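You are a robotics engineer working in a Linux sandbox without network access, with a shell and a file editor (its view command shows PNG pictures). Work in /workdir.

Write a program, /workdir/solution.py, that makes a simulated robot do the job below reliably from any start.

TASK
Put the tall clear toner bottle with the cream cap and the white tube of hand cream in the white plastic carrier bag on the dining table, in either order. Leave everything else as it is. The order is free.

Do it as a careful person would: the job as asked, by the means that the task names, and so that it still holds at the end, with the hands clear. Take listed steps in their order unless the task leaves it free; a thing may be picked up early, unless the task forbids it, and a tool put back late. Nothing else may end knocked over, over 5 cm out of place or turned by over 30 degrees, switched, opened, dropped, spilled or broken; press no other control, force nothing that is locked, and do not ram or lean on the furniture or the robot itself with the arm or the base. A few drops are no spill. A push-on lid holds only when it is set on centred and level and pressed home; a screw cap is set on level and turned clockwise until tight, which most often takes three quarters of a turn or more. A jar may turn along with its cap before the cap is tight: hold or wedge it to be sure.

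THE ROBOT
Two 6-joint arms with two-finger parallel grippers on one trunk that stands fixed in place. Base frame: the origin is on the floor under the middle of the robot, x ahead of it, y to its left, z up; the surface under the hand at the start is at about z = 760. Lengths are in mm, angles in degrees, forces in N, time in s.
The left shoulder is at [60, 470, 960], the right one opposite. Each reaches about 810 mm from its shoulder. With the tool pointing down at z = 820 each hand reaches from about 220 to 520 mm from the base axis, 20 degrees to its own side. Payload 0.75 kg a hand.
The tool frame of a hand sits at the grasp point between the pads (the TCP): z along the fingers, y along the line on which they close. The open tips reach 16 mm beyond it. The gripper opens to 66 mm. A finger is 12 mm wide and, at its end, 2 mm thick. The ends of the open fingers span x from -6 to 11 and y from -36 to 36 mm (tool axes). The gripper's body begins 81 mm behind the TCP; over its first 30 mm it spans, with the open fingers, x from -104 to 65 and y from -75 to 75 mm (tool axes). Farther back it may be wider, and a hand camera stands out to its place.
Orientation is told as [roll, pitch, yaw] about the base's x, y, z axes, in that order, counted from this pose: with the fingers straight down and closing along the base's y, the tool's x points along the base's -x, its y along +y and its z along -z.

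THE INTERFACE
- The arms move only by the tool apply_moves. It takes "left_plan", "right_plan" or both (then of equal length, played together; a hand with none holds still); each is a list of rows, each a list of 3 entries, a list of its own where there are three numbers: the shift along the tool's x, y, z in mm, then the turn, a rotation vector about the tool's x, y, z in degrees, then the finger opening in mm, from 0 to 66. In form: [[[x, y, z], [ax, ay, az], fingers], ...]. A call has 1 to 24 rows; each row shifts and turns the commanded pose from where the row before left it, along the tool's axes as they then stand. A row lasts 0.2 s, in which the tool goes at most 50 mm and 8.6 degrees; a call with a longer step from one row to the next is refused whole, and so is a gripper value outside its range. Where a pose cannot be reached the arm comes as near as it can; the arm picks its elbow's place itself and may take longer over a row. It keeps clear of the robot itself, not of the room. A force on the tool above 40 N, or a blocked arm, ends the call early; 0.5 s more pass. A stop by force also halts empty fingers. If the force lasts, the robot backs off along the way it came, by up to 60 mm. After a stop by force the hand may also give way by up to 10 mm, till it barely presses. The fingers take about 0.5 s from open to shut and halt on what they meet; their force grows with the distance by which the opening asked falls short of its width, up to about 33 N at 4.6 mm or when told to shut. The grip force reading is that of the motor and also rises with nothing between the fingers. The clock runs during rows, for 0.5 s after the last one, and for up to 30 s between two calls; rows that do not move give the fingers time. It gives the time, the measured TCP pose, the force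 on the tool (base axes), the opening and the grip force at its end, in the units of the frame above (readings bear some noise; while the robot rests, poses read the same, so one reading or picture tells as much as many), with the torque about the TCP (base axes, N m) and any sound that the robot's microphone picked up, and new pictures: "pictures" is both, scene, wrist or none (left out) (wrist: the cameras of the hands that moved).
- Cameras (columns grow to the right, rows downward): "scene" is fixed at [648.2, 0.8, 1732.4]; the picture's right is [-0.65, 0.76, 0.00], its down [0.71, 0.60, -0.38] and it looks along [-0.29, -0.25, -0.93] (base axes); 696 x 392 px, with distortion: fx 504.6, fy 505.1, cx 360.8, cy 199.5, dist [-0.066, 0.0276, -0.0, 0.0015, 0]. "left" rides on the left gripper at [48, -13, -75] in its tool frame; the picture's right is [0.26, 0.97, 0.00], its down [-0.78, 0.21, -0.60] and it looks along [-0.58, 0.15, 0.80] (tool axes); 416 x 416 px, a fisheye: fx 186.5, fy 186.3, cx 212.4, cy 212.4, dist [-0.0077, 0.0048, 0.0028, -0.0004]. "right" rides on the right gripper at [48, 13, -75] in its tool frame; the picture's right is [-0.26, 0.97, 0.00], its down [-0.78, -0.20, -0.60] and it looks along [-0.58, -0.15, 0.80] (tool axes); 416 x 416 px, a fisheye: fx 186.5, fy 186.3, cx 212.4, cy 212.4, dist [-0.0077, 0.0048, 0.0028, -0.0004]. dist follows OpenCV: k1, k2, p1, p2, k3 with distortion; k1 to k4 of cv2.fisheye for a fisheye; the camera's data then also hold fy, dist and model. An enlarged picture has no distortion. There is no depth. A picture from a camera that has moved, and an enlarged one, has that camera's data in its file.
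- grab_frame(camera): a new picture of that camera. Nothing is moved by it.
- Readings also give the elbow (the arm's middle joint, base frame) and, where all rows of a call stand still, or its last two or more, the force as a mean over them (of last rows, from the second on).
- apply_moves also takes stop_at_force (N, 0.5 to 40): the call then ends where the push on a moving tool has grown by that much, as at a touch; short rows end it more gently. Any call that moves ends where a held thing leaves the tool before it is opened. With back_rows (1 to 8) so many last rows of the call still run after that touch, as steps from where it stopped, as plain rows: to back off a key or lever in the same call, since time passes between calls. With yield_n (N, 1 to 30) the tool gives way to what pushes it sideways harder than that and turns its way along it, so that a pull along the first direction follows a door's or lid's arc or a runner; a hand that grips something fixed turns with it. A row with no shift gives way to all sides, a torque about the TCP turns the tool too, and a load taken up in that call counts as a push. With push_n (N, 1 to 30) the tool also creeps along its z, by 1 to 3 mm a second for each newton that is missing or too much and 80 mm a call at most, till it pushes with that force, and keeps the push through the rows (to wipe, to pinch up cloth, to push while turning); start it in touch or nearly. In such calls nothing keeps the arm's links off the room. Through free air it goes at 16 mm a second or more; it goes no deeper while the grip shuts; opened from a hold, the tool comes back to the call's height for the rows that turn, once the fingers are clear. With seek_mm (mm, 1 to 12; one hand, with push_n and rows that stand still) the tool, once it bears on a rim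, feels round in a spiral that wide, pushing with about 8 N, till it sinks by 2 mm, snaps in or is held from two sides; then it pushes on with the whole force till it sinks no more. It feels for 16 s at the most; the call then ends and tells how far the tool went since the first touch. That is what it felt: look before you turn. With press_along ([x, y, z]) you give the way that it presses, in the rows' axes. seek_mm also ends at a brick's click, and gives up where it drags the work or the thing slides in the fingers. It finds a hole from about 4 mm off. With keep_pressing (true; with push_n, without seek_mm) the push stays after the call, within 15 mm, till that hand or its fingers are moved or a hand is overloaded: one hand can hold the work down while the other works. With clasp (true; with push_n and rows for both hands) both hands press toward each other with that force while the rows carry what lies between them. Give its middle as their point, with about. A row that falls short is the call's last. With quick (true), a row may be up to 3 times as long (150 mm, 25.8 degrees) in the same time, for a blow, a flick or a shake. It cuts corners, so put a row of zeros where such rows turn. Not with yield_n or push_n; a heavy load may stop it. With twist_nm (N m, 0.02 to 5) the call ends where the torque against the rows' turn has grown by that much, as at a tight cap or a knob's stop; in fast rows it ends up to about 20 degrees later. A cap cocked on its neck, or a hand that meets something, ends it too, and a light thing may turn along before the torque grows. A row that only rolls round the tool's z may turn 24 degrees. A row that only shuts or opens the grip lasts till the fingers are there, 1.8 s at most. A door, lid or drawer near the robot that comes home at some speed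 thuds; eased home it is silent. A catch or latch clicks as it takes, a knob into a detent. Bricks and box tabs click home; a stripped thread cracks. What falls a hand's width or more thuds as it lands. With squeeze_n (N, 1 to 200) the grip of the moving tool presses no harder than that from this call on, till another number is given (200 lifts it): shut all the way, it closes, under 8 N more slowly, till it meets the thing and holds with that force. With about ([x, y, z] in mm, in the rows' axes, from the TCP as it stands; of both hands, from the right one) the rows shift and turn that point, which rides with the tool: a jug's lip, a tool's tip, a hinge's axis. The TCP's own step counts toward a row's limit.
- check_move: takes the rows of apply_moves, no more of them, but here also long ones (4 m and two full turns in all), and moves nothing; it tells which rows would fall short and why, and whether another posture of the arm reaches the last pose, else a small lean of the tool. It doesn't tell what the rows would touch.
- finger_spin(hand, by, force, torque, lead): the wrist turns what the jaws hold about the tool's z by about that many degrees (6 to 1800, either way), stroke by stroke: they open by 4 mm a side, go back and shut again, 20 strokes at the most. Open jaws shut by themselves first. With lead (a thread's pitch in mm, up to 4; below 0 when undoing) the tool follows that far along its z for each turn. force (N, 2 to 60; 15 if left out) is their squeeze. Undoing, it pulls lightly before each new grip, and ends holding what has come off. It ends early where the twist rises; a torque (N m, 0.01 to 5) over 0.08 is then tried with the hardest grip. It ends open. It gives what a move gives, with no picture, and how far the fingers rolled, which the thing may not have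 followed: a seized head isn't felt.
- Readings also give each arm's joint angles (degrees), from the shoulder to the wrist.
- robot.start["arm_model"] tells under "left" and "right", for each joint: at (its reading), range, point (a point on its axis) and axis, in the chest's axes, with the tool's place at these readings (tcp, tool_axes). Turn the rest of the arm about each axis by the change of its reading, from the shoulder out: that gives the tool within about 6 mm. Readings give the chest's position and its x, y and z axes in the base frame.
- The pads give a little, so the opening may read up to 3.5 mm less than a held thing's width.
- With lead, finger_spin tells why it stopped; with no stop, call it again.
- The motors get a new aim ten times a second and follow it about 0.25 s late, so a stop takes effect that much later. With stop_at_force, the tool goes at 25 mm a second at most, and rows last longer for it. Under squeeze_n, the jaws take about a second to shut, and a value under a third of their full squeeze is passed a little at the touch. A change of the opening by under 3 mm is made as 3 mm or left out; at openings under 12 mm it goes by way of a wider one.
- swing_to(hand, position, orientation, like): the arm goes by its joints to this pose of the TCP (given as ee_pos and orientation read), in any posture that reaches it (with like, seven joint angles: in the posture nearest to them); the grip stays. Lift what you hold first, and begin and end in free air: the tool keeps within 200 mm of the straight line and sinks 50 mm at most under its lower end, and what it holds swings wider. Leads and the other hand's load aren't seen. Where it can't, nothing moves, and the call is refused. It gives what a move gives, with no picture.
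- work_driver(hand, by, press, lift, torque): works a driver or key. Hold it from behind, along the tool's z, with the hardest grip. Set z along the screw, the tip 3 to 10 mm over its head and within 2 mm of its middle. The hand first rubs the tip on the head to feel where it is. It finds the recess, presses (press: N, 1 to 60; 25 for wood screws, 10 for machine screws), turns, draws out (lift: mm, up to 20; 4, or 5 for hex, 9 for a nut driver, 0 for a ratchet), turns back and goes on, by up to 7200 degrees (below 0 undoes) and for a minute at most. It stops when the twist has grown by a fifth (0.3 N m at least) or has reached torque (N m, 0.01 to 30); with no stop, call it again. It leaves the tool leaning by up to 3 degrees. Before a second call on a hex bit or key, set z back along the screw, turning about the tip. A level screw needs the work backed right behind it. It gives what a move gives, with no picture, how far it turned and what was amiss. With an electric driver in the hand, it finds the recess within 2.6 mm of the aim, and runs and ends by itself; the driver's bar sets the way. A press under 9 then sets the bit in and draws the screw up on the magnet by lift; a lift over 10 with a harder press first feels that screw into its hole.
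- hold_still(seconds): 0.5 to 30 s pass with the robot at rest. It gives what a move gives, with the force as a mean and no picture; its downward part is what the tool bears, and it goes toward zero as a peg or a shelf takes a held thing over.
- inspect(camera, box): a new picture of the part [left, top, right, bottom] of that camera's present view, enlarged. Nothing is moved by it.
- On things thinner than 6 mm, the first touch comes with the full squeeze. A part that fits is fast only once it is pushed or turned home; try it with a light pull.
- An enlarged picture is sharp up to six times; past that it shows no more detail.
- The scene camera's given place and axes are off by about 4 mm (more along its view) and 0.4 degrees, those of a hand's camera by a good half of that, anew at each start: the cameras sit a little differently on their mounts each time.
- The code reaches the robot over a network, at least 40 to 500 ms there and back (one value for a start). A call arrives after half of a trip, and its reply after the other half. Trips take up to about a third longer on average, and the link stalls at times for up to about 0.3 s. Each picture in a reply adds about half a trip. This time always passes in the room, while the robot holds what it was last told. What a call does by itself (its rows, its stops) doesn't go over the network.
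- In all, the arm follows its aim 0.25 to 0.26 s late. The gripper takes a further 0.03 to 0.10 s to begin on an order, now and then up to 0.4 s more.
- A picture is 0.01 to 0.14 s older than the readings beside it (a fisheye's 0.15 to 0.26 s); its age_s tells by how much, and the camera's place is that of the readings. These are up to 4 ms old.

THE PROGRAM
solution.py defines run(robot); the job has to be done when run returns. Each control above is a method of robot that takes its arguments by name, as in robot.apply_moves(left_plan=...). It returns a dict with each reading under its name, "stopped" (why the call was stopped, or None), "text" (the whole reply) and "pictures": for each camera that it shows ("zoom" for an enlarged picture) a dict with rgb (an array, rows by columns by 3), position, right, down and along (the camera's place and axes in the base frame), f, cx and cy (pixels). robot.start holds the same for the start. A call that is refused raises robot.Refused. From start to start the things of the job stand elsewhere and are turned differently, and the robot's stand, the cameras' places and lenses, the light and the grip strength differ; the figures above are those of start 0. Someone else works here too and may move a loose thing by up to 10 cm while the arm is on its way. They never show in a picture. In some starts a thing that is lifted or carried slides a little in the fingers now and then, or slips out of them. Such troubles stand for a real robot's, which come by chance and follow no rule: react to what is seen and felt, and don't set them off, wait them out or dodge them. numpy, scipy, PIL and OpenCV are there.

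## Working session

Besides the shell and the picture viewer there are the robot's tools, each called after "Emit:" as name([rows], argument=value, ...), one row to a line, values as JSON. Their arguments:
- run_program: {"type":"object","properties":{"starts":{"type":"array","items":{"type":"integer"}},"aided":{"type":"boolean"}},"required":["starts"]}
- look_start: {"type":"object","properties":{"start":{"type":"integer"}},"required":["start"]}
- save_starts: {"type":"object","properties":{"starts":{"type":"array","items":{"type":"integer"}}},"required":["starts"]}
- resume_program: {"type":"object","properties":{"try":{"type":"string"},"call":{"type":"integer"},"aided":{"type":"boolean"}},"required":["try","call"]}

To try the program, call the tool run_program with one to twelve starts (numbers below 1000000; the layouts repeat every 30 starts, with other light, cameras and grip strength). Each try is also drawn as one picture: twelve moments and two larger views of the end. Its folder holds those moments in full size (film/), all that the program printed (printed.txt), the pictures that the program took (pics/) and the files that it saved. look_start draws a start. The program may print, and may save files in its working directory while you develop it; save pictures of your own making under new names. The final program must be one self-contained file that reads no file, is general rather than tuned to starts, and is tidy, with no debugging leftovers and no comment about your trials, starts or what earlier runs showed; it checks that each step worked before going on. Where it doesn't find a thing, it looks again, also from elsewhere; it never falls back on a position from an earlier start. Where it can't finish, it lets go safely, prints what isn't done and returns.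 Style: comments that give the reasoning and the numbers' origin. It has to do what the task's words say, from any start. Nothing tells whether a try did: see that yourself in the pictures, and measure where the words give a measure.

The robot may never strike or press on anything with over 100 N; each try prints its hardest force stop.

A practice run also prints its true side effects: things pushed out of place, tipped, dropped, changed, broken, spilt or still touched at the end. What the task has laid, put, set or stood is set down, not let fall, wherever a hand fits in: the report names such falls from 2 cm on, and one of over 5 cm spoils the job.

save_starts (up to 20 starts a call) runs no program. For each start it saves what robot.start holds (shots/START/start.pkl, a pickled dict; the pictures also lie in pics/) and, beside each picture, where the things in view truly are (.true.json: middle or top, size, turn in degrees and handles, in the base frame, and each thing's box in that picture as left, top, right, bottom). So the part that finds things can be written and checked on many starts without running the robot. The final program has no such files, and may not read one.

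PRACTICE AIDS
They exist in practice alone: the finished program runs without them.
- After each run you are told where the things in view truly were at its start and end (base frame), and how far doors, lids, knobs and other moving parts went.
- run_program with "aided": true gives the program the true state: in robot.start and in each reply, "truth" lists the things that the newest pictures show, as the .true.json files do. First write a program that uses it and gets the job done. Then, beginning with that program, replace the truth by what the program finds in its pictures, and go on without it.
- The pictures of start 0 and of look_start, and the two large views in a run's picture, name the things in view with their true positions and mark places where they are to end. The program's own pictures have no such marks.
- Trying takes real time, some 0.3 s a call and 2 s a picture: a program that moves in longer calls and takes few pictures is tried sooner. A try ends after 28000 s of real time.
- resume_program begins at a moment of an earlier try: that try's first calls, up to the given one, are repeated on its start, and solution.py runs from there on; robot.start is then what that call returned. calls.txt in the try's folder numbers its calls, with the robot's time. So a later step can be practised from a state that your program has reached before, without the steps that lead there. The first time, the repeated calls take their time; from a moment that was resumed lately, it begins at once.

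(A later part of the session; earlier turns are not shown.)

Emit:
run_program(starts=[17,7,12], aided=true)

```text
start 17: the program ran to its end; ended at 275 s after 164 calls; force stops 3, the hardest at 40 N; side effects: none; picture: runs/011_start17/film.png
truly, at the start (base frame, mm): toner bottle middle [219.0, 11.0, 859.0], turned -85.0 degrees; plastic carrier bag middle [644.0, -297.0, 806.0]; hand cream tube middle [532.0, 81.0, 830.0], turned -93.0 degrees; toner bottle cap middle [219.0, 11.0, 953.0], turned -85.0 degrees
truly, at the end (base frame, mm): toner bottle middle [435.0, -74.0, 859.0], turned 153.0 degrees; plastic carrier bag middle [630.0, -297.0, 798.0]; hand cream tube middle [545.0, -295.0, 773.0], turned -163.0 degrees; toner bottle cap middle [435.0, -74.0, 954.0], turned 153.0 degrees
0. ]
#152 t263 pick/pick r rows2 w66.0 tcp[ 305. -330. 1011.] aim-read[ 170.  235. -152.] F[-2.  1.  8.] ton[435 -74 859]t0 han[ 545 -295  773]t98 pla[ 630 -297  798] 
#153 t264 pick/pick r rows1 w66.0 tcp[ 307. -330. 1010.] aim-read[ 167.  237. -149.] F[-4. -5.  1.] ton[435 -74 859]t0 han[ 545 -295  773]t98 pla[ 630 -297  798] 
#154 t265 pick/pick r rows1 w66.0 tcp[ 307. -330. 1010.] aim-read[ 167.  237. -149.] F[-2. -5.  2.] ton[435 -74 859]t0 han[ 545 -295  773]t98 pla[ 630 -297  798] 
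#155 t266 pick/pick r rows1 w66.0 tcp[ 307. -330. 1010.] aim-read[ 167.  237. -148.] F[-2. -5.  1.] ton[435 -74 859]t0 han[ 545 -295  773]t98 pla[ 630 -297  798] 
     fit pick/pick/sight toner  0.35 moved [-0.6 -2.   2.1] err [14.5 -4.2 -0.6] turn [-2.4  2.1  0. ]
#157 t268 pick/pick r rows3 w66.0 tcp[ 335. -326.  979.] aim-read[ 167.  264. -131.] F[-1.  2.  9.] ton[435 -74 859]t0 han[ 545 -295  773]t98 pla[ 630 -297  798] 
#158 t269 pick/pick r rows1 w66.0 tcp[ 336. -327.  977.] aim-read[ 165.  268. -126.] F[-8. -6. -1.] ton[435 -74 859]t0 han[ 545 -295  773]t98 pla[ 630 -297  798] 
#159 t270 pick/pick r rows1 w66.0 tcp[ 337. -327.  977.] aim-read[ 164.  268. -125.] F[-8. -9. -3.] ton[435 -74 859]t0 han[ 545 -295  773]t98 pla[ 630 -297  798] 
#160 t270 pick/pick r rows1 w66.0 tcp[ 337. -327.  977.] aim-read[ 164.  268. -125.] F[-6. -9. -3.] ton[435 -74 859]t0 han[ 545 -295  773]t98 pla[ 630 -297  798] 
#161 t272 pick/pick r rows3 w0.0 tcp[ 337. -326.  977.] aim-read[ 163.  267. -125.] F[-7. -6. -0.] ton[435 -74 859]t0 han[ 545 -295  773]t98 pla[ 630 -297  798] 
#162 t273 pick/pick r rows3 w0.0 tcp[ 358. -327. 1007.] aim-read[ 142.  267. -115.] F[-3. -3. -9.] ton[435 -74 859]t0 han[ 545 -295  773]t98 pla[ 630 -297  798] 
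#163 t274 pick/pick r rows1 w0.0 tcp[ 359. -326. 1010.] aim-read[ 139.  268. -117.] F[-2. -2. -5.] ton[435 -74 859]t0 han[ 545 -295  773]t98 pla[ 630 -297  798] 
     fit pick/pick/check_grip toner  0.24 moved [ 15.    3.2 -12.7] s 228 off [-65.1 250.2  55.1] ang 49 err [-34.3  -4.8  -3.1]
     fit pick/pick/check_grip toner  0.34 moved [17.6 -0.3  0.2] s 252 off [-57.3 250.9  54.3] ang 50 err [-12.8  -7.5  16.2]
     fit pick/pick/check_grip toner  0.37 moved [-7.2  2.7 -2.1] s 264 off [-63.  248.9  43.5] ang 52 err [-14.9  -3.6  18.5]
     fit pick/pick/check_grip toner  0.37 moved [-27.    4.9 -12.2] s 272 off [-66.8 247.4  37.3] ang 53 err [-15.8  -0.7  19.7]
Looking again, because the toner bottle is not in the fingers.
Not in the bag: toner bottle

start 7: the program ran to its end; ended at 142 s after 72 calls; force stops 0; side effects: carrier bag was pushed out of place; picture: runs/011_start7/film.png
truly, at the start (base frame, mm): toner bottle middle [281.0, 61.0, 859.0], turned 90.0 degrees; plastic carrier bag middle [644.0, -297.0, 806.0]; hand cream tube middle [357.0, -64.0, 830.0], turned -115.0 degrees; toner bottle cap middle [281.0, 61.0, 953.0], turned 90.0 degrees
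truly, at the end (base frame, mm): toner bottle middle [565.0, -206.0, 783.0], turned 175.0 degrees; plastic carrier bag middle [594.0, -259.0, 792.0]; hand cream tube middle [510.0, -282.0, 773.0], turned -166.0 degrees
607 -260  795] 
#59 t120 lay_in_bag r rows3 w42.8 tcp[ 559. -257.  839.] aim-read[ 1.  2. -1.] F[-16. -10.   1.] ton[ 556 -253  840]t59 han[ 528 -281  773]t98 pla[ 607 -260  795] 
#60 t122 lay_in_bag r rows3 w42.8 tcp[ 564. -223.  827.] aim-read[ 1.  2. -1.] F[-21. -13.   2.] ton[ 560 -219  828]t68 han[ 528 -281  773]t98 pla[ 607 -260  796] 
#61 t123 lay_in_bag r rows3 w42.8 tcp[ 569. -200.  816.] aim-read[-1. -2. -4.] F[-1. -0.  4.] ton[ 565 -196  817]t76 han[ 528 -281  773]t98 pla[ 608 -257  797] 
#62 t124 lay_in_bag r rows1 w42.8 tcp[ 567. -204.  809.] aim-read[-1. -3. -0.] F[-3. -1.  0.] ton[ 563 -199  810]t76 han[ 528 -281  773]t98 pla[ 606 -257  795] 
#63 t126 lay_in_bag r rows4 w42.6 tcp[ 565. -208.  783.] aim-read[ 0. -2.  5.] F[18.  8.  3.] ton[ 561 -204  784]t90 han[ 515 -281  773]t98 pla[ 596 -258  793] 
#64 t127 lay_in_bag r rows1 w42.6 tcp[ 565. -208.  783.] aim-read[ 2. -2. 11.] F[12.  7. -3.] ton[ 561 -204  784]t90 han[ 515 -281  773]t98 pla[ 596 -258  793] 
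#65 t128 lay_in_bag r rows1 w42.6 tcp[ 566. -209.  783.] aim-read[ 3. -0. 16.] F[22. 10. -5.] ton[ 561 -205  784]t90 han[ 514 -282  773]t98 pla[ 596 -258  793] 
#66 t129 lay_in_bag/let_go r rows3 w56.4 tcp[ 566. -209.  784.] aim-read[ 4.  0. 15.] F[12.  6. -5.] ton[ 565 -206  783]t90 han[ 510 -282  773]t98 pla[ 593 -259  792] 
#67 t131 lay_in_bag/let_go r rows4 w56.4 tcp[ 560. -219.  829.] aim-read[ 2. -2. 19.] F[20. 10. -6.] ton[ 565 -206  783]t90 han[ 510 -282  773]t98 pla[ 594 -259  792] 
#68 t133 lay_in_bag/let_go r rows5 w56.4 tcp[ 553. -232.  892.] aim-read[ 2. -2. 18.] F[14.  7. -6.] ton[ 565 -206  783]t90 han[ 510 -282  773]t98 pla[ 594 -259  792] 
     fit lay_in_bag toner  0.30 moved [5.2 8.3 4.2] err [ 4.  -3.8  4.6] turn [ 1.  -0.   0.8]
#70 t139 park/travel r rows24 w56.4 tcp[ 408. -516. 1074.] aim-read[-109.  -50.   27.] F[16. -1.  5.] ton[ 565 -206  783]t90 han[ 510 -282  773]t98 pla[ 594 -259  792] 
#71 t141 park/travel r rows8 w56.4 tcp[ 308. -565. 1097.] aim-read[-7.  1.  4.] F[12. -4.  5.] ton[ 565 -206  783]t90 han[ 510 -282  773]t98 pla[ 594 -259  792] 
     fit find_bag carrie 0.47 moved [-0.1 -1.   0. ] err [-9.1  3.   0. ] turn [ 0.   0.  -0.3]
     fit find_bag carrie 0.39 moved [ 3.   1.1 -0. ] err [ 14.  -29.9  -0. ] turn [ 0.   0.  -0.4]
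     fit find_bag carrie 0.29 moved [-1.4 -1.6  0. ] err [-255.4  632.4    0. ] turn [0.  0.  1.8]
     fit find_bag carrie 0.46 moved [-15.2   1.8   0. ] err [-6.8  2.1  0. ] turn [ 0.   0.  -0.9]
Both things are in the bag.

start 12: the program ran to its end; ended at 185 s after 105 calls; force stops 0; side effects: none; picture: runs/011_start12/film.png
truly, at the start (base frame, mm): toner bottle middle [383.0, 131.0, 859.0], turned -173.0 degrees; plastic carrier bag middle [644.0, -247.0, 806.0]; hand cream tube middle [515.0, 217.0, 830.0], turned 109.0 degrees; toner bottle cap middle [383.0, 131.0, 953.0], turned -173.0 degrees
truly, at the end (base frame, mm): toner bottle middle [624.0, -202.0, 784.0], turned 12.0 degrees; plastic carrier bag middle [643.0, -235.0, 796.0]; hand cream tube middle [556.0, -220.0, 773.0], turned 16.0 degrees
truly, parts that move: wipe pack lid turns from 0 (shut) to 160 (open) degrees: -0 at the start, -0 to -0 on the way, -0 at the end
6 err [31.2 -3.8 20.3]
#92 t163 lay_in_bag r rows2 w36.0 tcp[ 560. -276.  924.] aim-read[ 0. -2. 19.] F[-23. -13.  -5.] ton[ 594 -217  784]t90 han[ 565 -272  940]t52 pla[ 637 -244  799] 
#93 t165 lay_in_bag r rows7 w36.0 tcp[ 561. -263.  830.] aim-read[-1. -3. 15.] F[-1. -1.  5.] ton[ 598 -216  784]t90 han[ 566 -259  847]t51 pla[ 638 -244  799] 
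#94 t166 lay_in_bag r rows3 w36.0 tcp[ 554. -237.  805.] aim-read[ 1. -4. 18.] F[6. 4. 2.] ton[ 600 -214  784]t90 han[ 558 -235  822]t61 pla[ 637 -244  799] 
#95 t168 lay_in_bag r rows3 w36.0 tcp[ 550. -216.  787.] aim-read[ 3. -3. 26.] F[10.  6. -1.] ton[ 605 -207  784]t90 han[ 555 -217  803]t71 pla[ 638 -238  798] 
#96 t168 lay_in_bag r rows1 w36.0 tcp[ 551. -216.  789.] aim-read[ 6. -2. 32.] F[-9. -4. -5.] ton[ 605 -207  784]t90 han[ 555 -216  804]t71 pla[ 638 -237  798] 
#97 t169 lay_in_bag r rows1 w36.0 tcp[ 553. -215.  791.] aim-read[ 6. -3. 36.] F[11.  7. -5.] ton[ 606 -207  784]t90 han[ 557 -216  806]t72 pla[ 639 -237  798] 
#98 t171 lay_in_bag r rows3 w36.0 tcp[ 553. -211.  778.] aim-read[ 6. -3. 38.] F[21. 12. -8.] ton[ 613 -205  784]t90 han[ 557 -213  791]t82 pla[ 641 -236  797] 
#99 t172 lay_in_bag/let_go r rows3 w49.9 tcp[ 553. -211.  779.] aim-read[ 6. -3. 38.] F[18.  9. -6.] ton[ 624 -202  784]t90 han[ 557 -219  775]t96 pla[ 642 -234  796] 
#100 t174 lay_in_bag/let_go r rows4 w49.9 tcp[ 555. -223.  826.] aim-read[ 6. -3. 39.] F[ 5.  3. -7.] ton[ 624 -202  784]t90 han[ 556 -220  773]t99 pla[ 643 -234  796] 
#101 t175 lay_in_bag/let_go r rows5 w49.9 tcp[ 558. -236.  884.] aim-read[ 4. -3. 41.] F[ 1.  2. -9.] ton[ 624 -202  784]t90 han[ 556 -220  773]t99 pla[ 643 -235  796] 
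     fit lay_in_bag hand c 0.30 moved [-1.6  7.5 -1.4] err [-3.3  1.1 11.4] turn [ 0.6 -3.3 12.1]
#103 t181 park/travel r rows24 w49.9 tcp[ 454. -452. 1114.] aim-read[-156. -119.  -12.] F[19.  0. 10.] ton[ 624 -202  784]t90 han[ 556 -220  773]t99 pla[ 643 -235  796] 
#104 t185 park/travel r rows14 w49.9 tcp[ 303. -565. 1076.] aim-read[-4.  0. 25.] F[11. -3.  6.] ton[ 624 -202  784]t90 han[ 556 -220  773]t99 pla[ 643 -235  796] 
     fit find_bag carrie 0.59 moved [-1.   2.4  0. ] err [-4.  -2.6  0. ] turn [ 0.   0.  -1.5]
     fit find_bag carrie 0.41 moved [ 1.4 -1.   0. ] err [33.4 24.   0. ] turn [ 0.   0.  -1.7]
     fit find_bag carrie 0.40 moved [ 1.1 -8.7  0. ] err [ 198.1 -198.7    0. ] turn [0.  0.  0.8]
     fit find_bag carrie 0.58 moved [3.1 8.7 0. ] err [-4.2 -2.8  0. ] turn [ 0.   0.  -3.8]
Both things are in the bag.
```

```bash
cd /workdir && head -c 16000 runs/011_start17/printed.txt | cut -c1-230
```

```text
#1 t4 park/travel l rows19 w66.0 tcp[ 303.  563. 1093.] aim-read[-4. -2.  6.] F[11.  4.  6.] ton[219  11 859]t0 han[532  81 830]t0 pla[ 644 -297  806] 
#2 t8 park/travel r rows14 w66.0 tcp[ 304. -559. 1098.] aim-read[-4. -0.  2.] F[12. -5.  7.] ton[219  11 859]t0 han[532  81 830]t0 pla[ 644 -297  806] 
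     fit find_bag carrie 0.75 moved [-0.4  1.1  0. ] err [ 5.6 -6.9  0. ] turn [0.  0.  1.3]
     fit find_bag carrie 0.31 moved [-0.6  3.4  0. ] err [40.4 25.4  0. ] turn [ 0.   0.  -2.1]
     fit find_bag carrie 0.30 moved [-1.6  1.   0. ] err [ 34.4 -22.    0. ] turn [0.  0.  0.5]
     fit find toner  0.67 moved [-1.4 -0.8  0. ] err [ 4.6 -6.8  0. ] turn [0. 0. 0.]
     fit find hand c 0.90 moved [ 1.2 -0.5 -0. ] err [ 4.2 -6.5 -0. ] turn [ 0.   0.  -2.3]
PICK right hand cream tube [536.2  74.5 760. ] angle 70 h 57 across 51 q [ 48.8  60.7  63.8   0.  -14.4  -0. ] cost 0.00
#6 t18 pick/pick/take_bearings/travel r rows11 w66.0 tcp[ 545. -332. 1107.] aim-read[ 5.  0. -1.] F[-22.  -5. -12.] ton[219  11 859]t0 han[532  81 830]t0 pla[ 644 -297  806] 
     fit pick/pick/take_bearings/sight carrie 0.59 moved [-23.2  35.1  -3.6] err [-17.6  28.2  -3.6] turn [ 4.6  2.9 -0.1]
     calibrated right [ 1.8 -0.1  0.1 -6.  -0.9  0.2] [ 6.7 -4.6  0.3]
#8 t19 pick/pick r rows3 w66.0 tcp[ 557. -340. 1111.] aim-read[ 4. -0. -1.] F[-19.  -6. -10.] ton[219  11 859]t0 han[532  81 830]t0 pla[ 644 -297  806] 
#9 t25 pick/pick/travel r rows24 w66.0 tcp[507.  -3. 924.] aim-read[-20.  13. -77.] F[4. 1. 6.] ton[219  11 859]t0 han[532  81 830]t0 pla[ 644 -297  806] 
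#10 t27 pick/pick/travel r rows4 w66.0 tcp[484.  15. 851.] aim-read[-2. -2. -3.] F[-0. -1.  5.] ton[219  11 859]t0 han[532  81 830]t0 pla[ 644 -297  806] 
     fit pick/pick/confirm_place hand c 0.94 moved [-0.1 -0.2  0. ] err [ 4.  -6.6 -0. ] turn [ 0.   0.  -0.1]
     fit pick/pick/sight hand c 0.66 moved [ 8.  -4.8  1.6] err [ 12.2 -11.3   1.6] turn [ 0.4  1.4 -0.1]
     calibrated right [ 2.3  0.   0.1 -6.7 -1.   0.3] [ 5.7 -3.4  0. ]
#13 t28 pick/pick r rows2 w66.0 tcp[493.  26. 839.] aim-read[ 1.  1. -0.] F[-13. -14.   7.] ton[219  11 859]t0 han[532  81 830]t0 pla[ 644 -297  806] 
#14 t29 pick/pick r rows1 w66.0 tcp[498.  27. 840.] aim-read[-0.  2.  1.] F[-12. -15.   6.] ton[219  11 859]t0 han[532  81 830]t0 pla[ 644 -297  806] 
     fit pick/pick/sight hand c 0.68 moved [ 0.7 -0.7  0. ] err [ 5.9 -6.1  0.3] turn [-0.8  1.9  1.4]
#16 t31 pick/pick r rows2 w66.0 tcp[511.  47. 833.] aim-read[ 0.  0. -0.] F[-15. -14.   7.] ton[219  11 859]t0 han[532  81 830]t0 pla[ 644 -297  806] 
     fit pick/pick/sight hand c 0.60 moved [0.6 0.6 0.3] err [ 6.1 -5.6  0.5] turn [-0.6  2.2  1.4]
#18 t33 pick/pick r rows4 w66.0 tcp[539.  78. 817.] aim-read[ 1.  0. -0.] F[-19. -18.   8.] ton[219  11 859]t0 han[532  81 830]t0 pla[ 644 -297  806] 
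#19 t35 pick/pick r rows3 w37.6 tcp[541.  77. 817.] aim-read[-1.  1. -0.] F[-9. -8.  6.] ton[219  11 859]t0 han[534  80 830]t0 pla[ 644 -297  806] 
#20 t36 pick/pick r rows3 w37.6 tcp[539.  75. 828.] aim-read[-1.  4. 30.] F[ 18.  16. -13.] ton[219  11 859]t0 han[532  78 840]t1 pla[ 644 -297  806] 
#21 t38 pick/pick r rows3 w37.6 tcp[540.  77. 854.] aim-read[-1.  3. 34.] F[ 12.  12. -12.] ton[219  11 859]t0 han[533  81 866]t1 pla[ 644 -297  806] 
     fit pick/pick/check_grip hand c 0.50 moved [-1.3 -0.4 -1.2] s 55 off [ 1.3 -0.5 -3.6] ang 19 err [-1.9 -8.8 -1.9]
     fit pick/pick/check_grip hand c 0.42 moved [-24.3  -0.4   0.8] s 56 off [ 1.1 -0.5 -3.1] ang 20 err [-1.4 -8.8 -1.4]
     fit pick/pick/check_grip hand c 0.19 moved [-16.6   2.8  14.3] s 92 off [ 2.8  2.6 -7.3] ang 21 err [34.6 -5.4  7.3]
     fit pick/pick/check_grip hand c 0.23 moved [-19.1   2.9  22. ] s 113 off [  9.4   6.7 -12.5] ang 35 err [55.5 -5.3 18.6]
#23 t44 lay_in_bag/travel r rows24 w37.6 tcp[ 609. -213.  985.] aim-read[ -35. -121.  -57.] F[ -3.  -1. -10.] ton[219  11 859]t0 han[ 609 -214  995]t52 pla[ 644 -297  806] 
#24 t48 lay_in_bag/travel r rows17 w36.6 tcp[ 579. -334.  936.] aim-read[-3. -3. -8.] F[5. 2. 6.] ton[219  11 859]t0 han[ 573 -340  946]t53 pla[ 644 -297  806] 
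     fit lay_in_bag/check_grip hand c 0.37 moved [-1.8 -0.1  3.3] s 55 off [ 0.2 -0.5 -0.7] ang 17 err [-7.9  6.4  3. ]
     fit lay_in_bag/check_grip hand c 0.26 moved [ 6.1  2.1 11.6] s 87 off [ 0.6  1.5 -2.6] ang 14 err [23.6  9.1  9.5]
     fit lay_in_bag/check_grip hand c 0.22 moved [-8.8  2.6 20.3] s 99 off [ 4.4  4.7 -8.2] ang 27 err [37.  10.1 13. ]
     fit lay_in_bag/check_grip hand c 0.23 moved [-26.    1.9  21.3] s 106 off [ 5.7  5.8 -8.8] ang 30 err [43.5  9.9 17.3]
#26 t50 lay_in_bag r rows1 w36.6 tcp[ 576. -336.  929.] aim-read[-2. -1. -6.] F[7. 2. 5.] ton[219  11 859]t0 han[ 569 -341  939]t51 pla[ 644 -297  806] 
#27 t52 lay_in_bag r rows7 w36.6 tcp[ 575. -325.  829.] aim-read[-3. -2. -5.] F[5. 2. 5.] ton[219  11 859]t0 han[ 569 -330  840]t50 pla[ 644 -297  805] 
#28 t54 lay_in_bag r rows3 w36.6 tcp[ 568. -302.  811.] aim-read[-2. -0. -2.] F[8. 3. 3.] ton[219  11 859]t0 han[ 562 -310  819]t60 pla[ 638 -296  803] 
#29 t55 lay_in_bag r rows3 w36.6 tcp[ 567. -276.  806.] aim-read[-3. -2. -6.] F[6. 2. 5.] ton[219  11 859]t0 han[ 561 -286  812]t70 pla[ 636 -295  802] 
#30 t56 lay_in_bag r rows1 w36.6 tcp[ 565. -278.  803.] aim-read[-3. -3. -7.] F[6. 2. 4.] ton[219  11 859]t0 han[ 560 -287  808]t70 pla[ 635 -295  802] 
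#31 t57 lay_in_bag r rows3 w36.6 tcp[ 564. -276.  786.] aim-read[-3. -2. -8.] F[7. 2. 5.] ton[219  11 859]t0 han[ 559 -286  788]t83 pla[ 633 -295  800] 
#32 t58 lay_in_bag/let_go r rows3 w50.8 tcp[ 564. -277.  785.] aim-read[-3. -1. -6.] F[6. 1. 4.] ton[219  11 859]t0 han[ 555 -290  781]t89 pla[ 631 -297  799] 
#33 t60 lay_in_bag/let_go r rows4 w50.6 tcp[ 556. -290.  806.] aim-read[ 7.  1. 22.] F[-3.  0. -8.] ton[219  11 859]t0 han[ 545 -295  773]t98 pla[ 630 -297  799] 
#34 t61 lay_in_bag/let_go r rows2 w50.6 tcp[ 566. -288.  833.] aim-read[ 6.  1. 22.] F[-3. -0. -9.] ton[219  11 859]t0 han[ 545 -295  773]t98 pla[ 630 -297  798] 
#35 t63 lay_in_bag/let_go r rows5 w50.6 tcp[ 571. -299.  893.] aim-read[ 3. -1. 22.] F[ -3.   0. -10.] ton[219  11 859]t0 han[ 545 -295  773]t98 pla[ 630 -297  798] 
     fit lay_in_bag hand c 0.26 moved [26.4  1.  -5.1] err [48.1  4.9  9.6] turn [-2.6  3.  10.1]
#37 t69 park/travel r rows24 w50.6 tcp[ 436. -486. 1134.] aim-read[-125.  -72.  -37.] F[21. -3. 13.] ton[219  11 859]t0 han[ 545 -295  773]t98 pla[ 630 -297  798] 
#38 t72 park/travel r rows11 w50.6 tcp[ 311. -563. 1097.] aim-read[-6.  0.  2.] F[13. -5.  9.] ton[219  11 859]t0 han[ 545 -295  773]t98 pla[ 630 -297  798] 
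     fit find_bag carrie 0.47 moved [-0.1 -0.3  0. ] err [-0.1 -3.3  0. ] turn [0.  0.  2.2]
     fit find_bag carrie 0.36 moved [ 2.6 -3.9  0. ] err [37.6 18.1  0. ] turn [ 0.  0. -3.]
     fit find_bag carrie 0.30 moved [-0.5 -3.2  0. ] err [ 44.5 -21.2   0. ] turn [0. 0. 1.]
     fit find_bag carrie 0.46 moved [-19.    3.5   0. ] err [ 0.5 -3.3  0. ] turn [ 0.   0.  -5.1]
     fit find toner  0.63 moved [-1.4 -0.8  0. ] err [ 4.6 -6.8  0. ] turn [0. 0. 0.]
PICK right toner bottle [223.6   4.2 760. ] angle 60 h 104 across 72 q [  53.    49.9   68.8   55.1   90.2 -123.9] cost 2.01
#41 t78 pick/pick r rows3 w65.6 tcp[ 309. -564. 1096.] aim-read[-4.  1.  3.] F[ 9. -3.  5.] ton[219  11 859]t0 han[ 545 -295  773]t98 pla[ 630 -297  798] 
#42 t83 pick/pick/travel r rows24 w65.6 tcp[ 382. -122.  961.] aim-read[-82. 103. -51.] F[-22. -12.  -3.] ton[219  11 859]t0 han[ 545 -295  773]t98 pla[ 630 -297  798] 
#43 t85 pick/pick/travel r rows6 w65.6 tcp[299. -22. 908.] aim-read[-3.  3.  1.] F[-21. -19.   1.] ton[219  11 859]t0 han[ 545 -295  773]t98 pla[ 630 -297  798] 
     fit pick/pick/confirm_place toner  0.82 moved [0.1 0.  0. ] err [ 4.7 -6.7  0. ] turn [0. 0. 0.]
     fit pick/pick/sight toner  0.49 moved [ 3.5 -2.4  2.5] err [ 8.1 -9.1  2.5] turn [-0.4 -1.5  0. ]
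     calibrated right [ 2.2  0.1  0.1 -6.7 -1.1  0.3] [ 5.  -2.8  0. ]
#46 t87 pick/pick r rows2 w65.6 tcp[283. -13. 902.] aim-read[-4.  0. -1.] F[8. 6. 4.] ton[219  11 859]t0 han[ 545 -295  773]t98 pla[ 630 -297  798] 
#47 t88 pick/pick r rows1 w65.6 tcp[280. -15. 894.] aim-read[-2.  0.  6.] F[13. 13. -1.] ton[219  11 859]t0 han[ 545 -295  773]t98 pla[ 630 -297  798] 
#48 t89 pick/pick r rows1 w65.6 tcp[279. -16. 891.] aim-read[ 0.  0. 15.] F[21. 19. -5.] ton[219  11 859]t0 han[ 545 -295  773]t98 pla[ 630 -297  798] 
#49 t90 pick/pick r rows1 w65.6 tcp[281. -16. 894.] aim-read[ 2.  1. 21.] F[ 4.  3. -8.] ton[219  11 859]t0 han[ 545 -295  773]t98 pla[ 630 -297  798] 
     fit pick/pick/sight toner  0.43 moved [ 0.9 -0.1  0.1] err [ 8.9 -8.4  2.2] turn [ 0.1 -0.8  0. ]
#51 t91 pick/pick r rows2 w65.6 tcp[267.  -9. 891.] aim-read[-2.  2. 19.] F[21. 20. -6.] ton[219  11 859]t0 han[ 545 -295  773]t98 pla[ 630 -297  798] 
#52 t92 pick/pick r rows1 w65.6 tcp[262.  -8. 889.] aim-read[-2.  2. 18.] F[20. 20. -5.] ton[219  11 859]t0 han[ 545 -295  773]t98 pla[ 630 -297  798] 
     fit pick/pick/sight toner  0.38 moved [-0.5  0.1  0.2] err [ 8.4 -8.3  2.4] turn [-0.  -0.3  0. ]
#54 t94 pick/pick r rows4 w65.6 tcp[225.   3. 866.] aim-read[-3.  2. 18.] F[16. 18. -7.] ton[219  11 859]t0 han[ 545 -295  773]t98 pla[ 630 -297  798] 
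#55 t96 pick/pick r rows3 w44.8 tcp[225.   3. 866.] aim-read[-2.  2. 18.] F[6. 6. 0.] ton[219  11 859]t0 han[ 545 -295  773]t98 pla[ 630 -297  798] 
#56 t97 pick/pick r rows3 w44.8 tcp[224.   2. 897.] aim-read[-1.  4. 26.] F[ -2.  -2. -10.] ton[218  10 891]t1 han[ 545 -295  773]t98 pla[ 630 -297  798] 
     fit pick/pick/check_grip toner  0.28 moved [1.  0.  0.9] s 105 off [ 0.9 -0.2 -1.6] ang 30 err [ 5.   6.  -8.7]
     fit pick/pick/check_grip toner  0.26 moved [-14.9  -0.    1. ] s 111 off [ 1.6 -0.1 -2.5] ang 32 err [10.7  6.  -6.2]
     fit pick/pick/check_grip toner  0.18 moved [-32.1  -0.2   1.7] s 118 off [ 5.6 -0.2 -7.1] ang 38 err [19.5  5.9 -5.5]
     fit pick/pick/check_grip toner  0.15 moved [-13.8   0.1  24.4] s 168 off [ 6.2  0.1 -7.8] ang 38 err [59.5  6.3 24.7]
#58 t104 lay_in_bag/travel r rows24 w44.8 tcp[ 423. -107.  914.] aim-read[ 167. -256.   48.] F[-14.  -8.  -9.] ton[ 413 -103  910]t67 han[ 545 -295  773]t98 pla[ 630 -297  798] 
#59 t109 lay_in_bag/travel r rows24 w44.8 tcp[ 576. -303.  982.] aim-read[ 18. -60.  -9.] F[ -4.  -1. -11.] ton[ 566 -292  981]t58 han[ 545 -295  773]t98 pla[ 630 -297  798] 
#60 t112 lay_in_bag/travel r rows12 w44.6 tcp[ 599. -359.  998.] aim-read[ -4.  -4. -22.] F[-24.  -6. -12.] ton[ 590 -347  998]t50 han[ 545 -295  773]t98 pla[ 630 -297  798] stopped in row 9 (right hand): the force on the tool pas
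Looking again, because the right arm stopped: stopped in row 9 (right hand): the force on the tool passed its limit at 40 N (the readings are from after the stop); the commanded pose is now the measured one.
#61 t114 stand/travel r rows24 w44.6 tcp[ 605. -332.  984.] aim-read[-142.  234.  -75.] F[-22.  -6.  -9.] ton[ 595 -320  984]t50 han[ 545 -295  773]t98 pla[ 630 -297  798] stopped in row 4 (right hand): the force on the tool passe
Looking again, because the right arm stopped: stopped in row 4 (right hand): the force on the tool passed its limit at 40 N (the readings are from after the stop); the commanded pose is now the measured one.
#62 t116 stand/travel r rows24 w44.6 tcp[ 607. -305.  974.] aim-read[-144.  206.  -65.] F[-34. -10. -12.] ton[ 597 -293  973]t50 han[ 545 -295  773]t98 pla[ 630 -297  798] stopped in row 4 (right hand): the force on the tool passe
Looking again, because the right arm stopped: stopped in row 4 (right hand): the force on the tool passed its limit at 40 N (the readings are from after the stop); the commanded pose is now the measured one.
#63 t123 stand/travel r rows24 w44.8 tcp[ 451.  -70. 1011.] aim-read[  -5.  -14. -101.] F[1. 0. 4.] ton[ 443  -64 1004]t1 han[ 545 -295  773]t98 pla[ 630 -297  798] 
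#64 t125 stand/travel r rows5 w44.8 tcp[445. -76. 914.] aim-read[-4. -2. -4.] F[4. 2. 5.] ton[430 -65 902]t3 han[ 545 -295  773]t98 pla[ 630 -297  798] 
     fit stand/check_grip toner  0.25 moved [ 5.1 -0.4  1.4] s 110 off [ 1.7 -0.6 -2.8] ang 31 err [ -1.  -18.9  -0.2]
     fit stand/check_grip toner  0.25 moved [-13.8  -0.3   0.6] s 113 off [ 2.1 -0.4 -3.2] ang 33 err [  1.9 -18.7   1.3]
     fit stand/check_grip toner  0.21 moved [-24.7  -0.5  12.8] s 133 off [ 2.1 -0.6 -2.9] ang 36 err [ 17.  -18.9  13.5]
     fit stand/check_grip toner  0.17 moved [-40.4  -0.3   9.5] s 140 off [ 3.4 -0.4 -4.3] ang 39 err [ 23.  -18.7  17.6]
#66 t128 stand r rows4 w44.8 tcp[442. -78. 881.] aim-read[-4. -1. -4.] F[2. 5. 5.] ton[433 -74 870]t1 han[ 545 -295  773]t98 pla[ 630 -297  798] 
#67 t129 stand r rows3 w44.8 tcp[443. -77. 871.] aim-read[-5. -0. -8.] F[-4. -3.  8.] ton[434 -74 859]t0 han[ 545 -295  773]t98 pla[ 630 -297  798] 
#68 t130 stand/let_go r rows3 w65.8 tcp[443. -78. 867.] aim-read[-5.  0. -4.] F[-1. -0.  6.] ton[435 -74 859]t0 han[ 545 -295  773]t98 pla[ 630 -297  798] 
#69 t132 stand/let_go r rows4 w65.8 tcp[ 413. -109.  875.] aim-read[-4.  0. 14.] F[12.  9. -9.] ton[435 -74 859]t0 han[ 545 -295  773]t98 pla[ 630 -297  798] 
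#70 t133 stand/let_go r rows2 w65.8 tcp[ 413. -109.  894.] aim-read[-4.  0. 13.] F[10.  8. -9.] ton[435 -74 859]t0 han[ 545 -295  773]t98 pla[ 630 -297  798] 
#71 t135 stand/let_go r rows4 w65.8 tcp[ 377. -145.  929.] aim-read[-2. -1.  8.] F[10. 10. -9.] ton[435 -74 859]t0 han[ 545 -295  773]t98 pla[ 630 -297  798] 
#72 t140 park/travel r rows24 w65.8 tcp[ 389. -484. 1056.] aim-read[-80. -75.  44.] F[ 1.  1. -9.] ton[435 -74 859]t0 han[ 545 -295  773]t98 pla[ 630 -297  798] 
#73 t142 park/travel r rows6 w65.8 tcp[ 305. -560. 1092.] aim-read[ 0. -2.  8.] F[ 2.  1. -9.] ton[435 -74 859]t0 han[ 545 -295  773]t98 pla[ 630 -297  798] 
     fit find_bag carrie 0.47 moved [ 0.5 -0.5  0. ] err [ 0.5 -3.5  0. ] turn [0. 0. 2.]
     fit find_bag carrie 0.36 moved [ 2.9 -3.7 -0. ] err [37.9 18.3 -0. ] turn [ 0.  0. -3.]
     fit find_bag carrie 0.31 moved [-0.7 -6.4  0. ] err [-5.7 20.6  0. ] turn [ 0.  0. -4.]
     fit find_bag carrie 0.47 moved [0. 0. 0.] err [-0.1 -3.2  0. ] turn [0.  0.  0.1]
     fit find toner  0.64 moved [-0.1 -0.4  0. ] err [ 4.9 -6.4  0. ] turn [0. 0. 0.]
PICK right toner bottle [439.9 -80.4 760. ] angle 75 h 99 across 44 q [ 46.3  33.4 119.3   0.  -47.7  -0. ] cost 0.00
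#76 t148 pick/pick r rows3 w65.8 tcp[ 304. -561. 1094.] aim-read[ 1. -1.  6.] F[ 4. -1. -5.] ton[435 -74 859]t0 han[ 545 -295  773]t98 pla[ 630 -297  798] 
#77 t153 pick/pick/travel r rows24 w65.8 tcp[ 479. -278.  957.] aim-read[-79. 127. -76.] F[3. 0. 8.] ton[435 -74 859]t0 han[ 545 -295  773]t98 pla[ 630 -297  798] 
#78 t157 pick/pick/travel r rows15 w65.8 tcp[ 387. -138.  887.] aim-read[-6. -2. -5.] F[4. 3. 7.] ton[435 -74 859]t0 han[ 545 -295  773]t98 pla[ 630 -297  798] 
     fit pick/pick/confirm_place toner  0.83 moved [ 0.  -0.2  0. ] err [ 4.9 -6.5  0. ] turn [0. 0. 0.]
     fit pick/pick/sight toner  0.33 moved [ 1.8  1.7 -2. ] err [ 6.7 -4.7 -2. ] turn [ 0.6 -0.   0. ]
     calibrated right [ 2.2  0.   0.2 -6.7 -1.2  0.2] [ 4.5 -3.   0.1]
#81 t159 pick/pick r rows2 w65.8 tcp[ 393. -129.  871.] aim-read[-1.  1. -0.] F[ -8. -10.   6.] ton[435 -74 859]t0 han[ 545 -295  773]t98 pla[ 630 -297  798] 
#82 t160 pick/pick r rows1 w65.8 tcp[ 396. -126.  873.] aim-read[-0.  1.  3.] F[-10.  -6.   4.] ton[435 -74 859]t0 han[ 545 -295  773]t98 pla[ 630 -297  798] 
#83 t161 pick/pick r rows1 w65.8 tcp[ 397. -126.  873.] aim-read[-0.  2.  5.] F[-7. -6.  2.] ton[435 -74 859]t0 han[ 545 -295  773]t98 pla[ 630 -297  798] 
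     fit pick/pick/sight toner  0.31 moved [ 0.4  0.4 -0.2] err [ 6.6 -4.6 -1.5] turn [ 0.9 -0.5  0. ]
#85 t162 pick/pick r rows2 w65.8 tcp[ 414. -108.  875.] aim-read[-1.  2. -1.] F[-10.  -8.   7.] 
```

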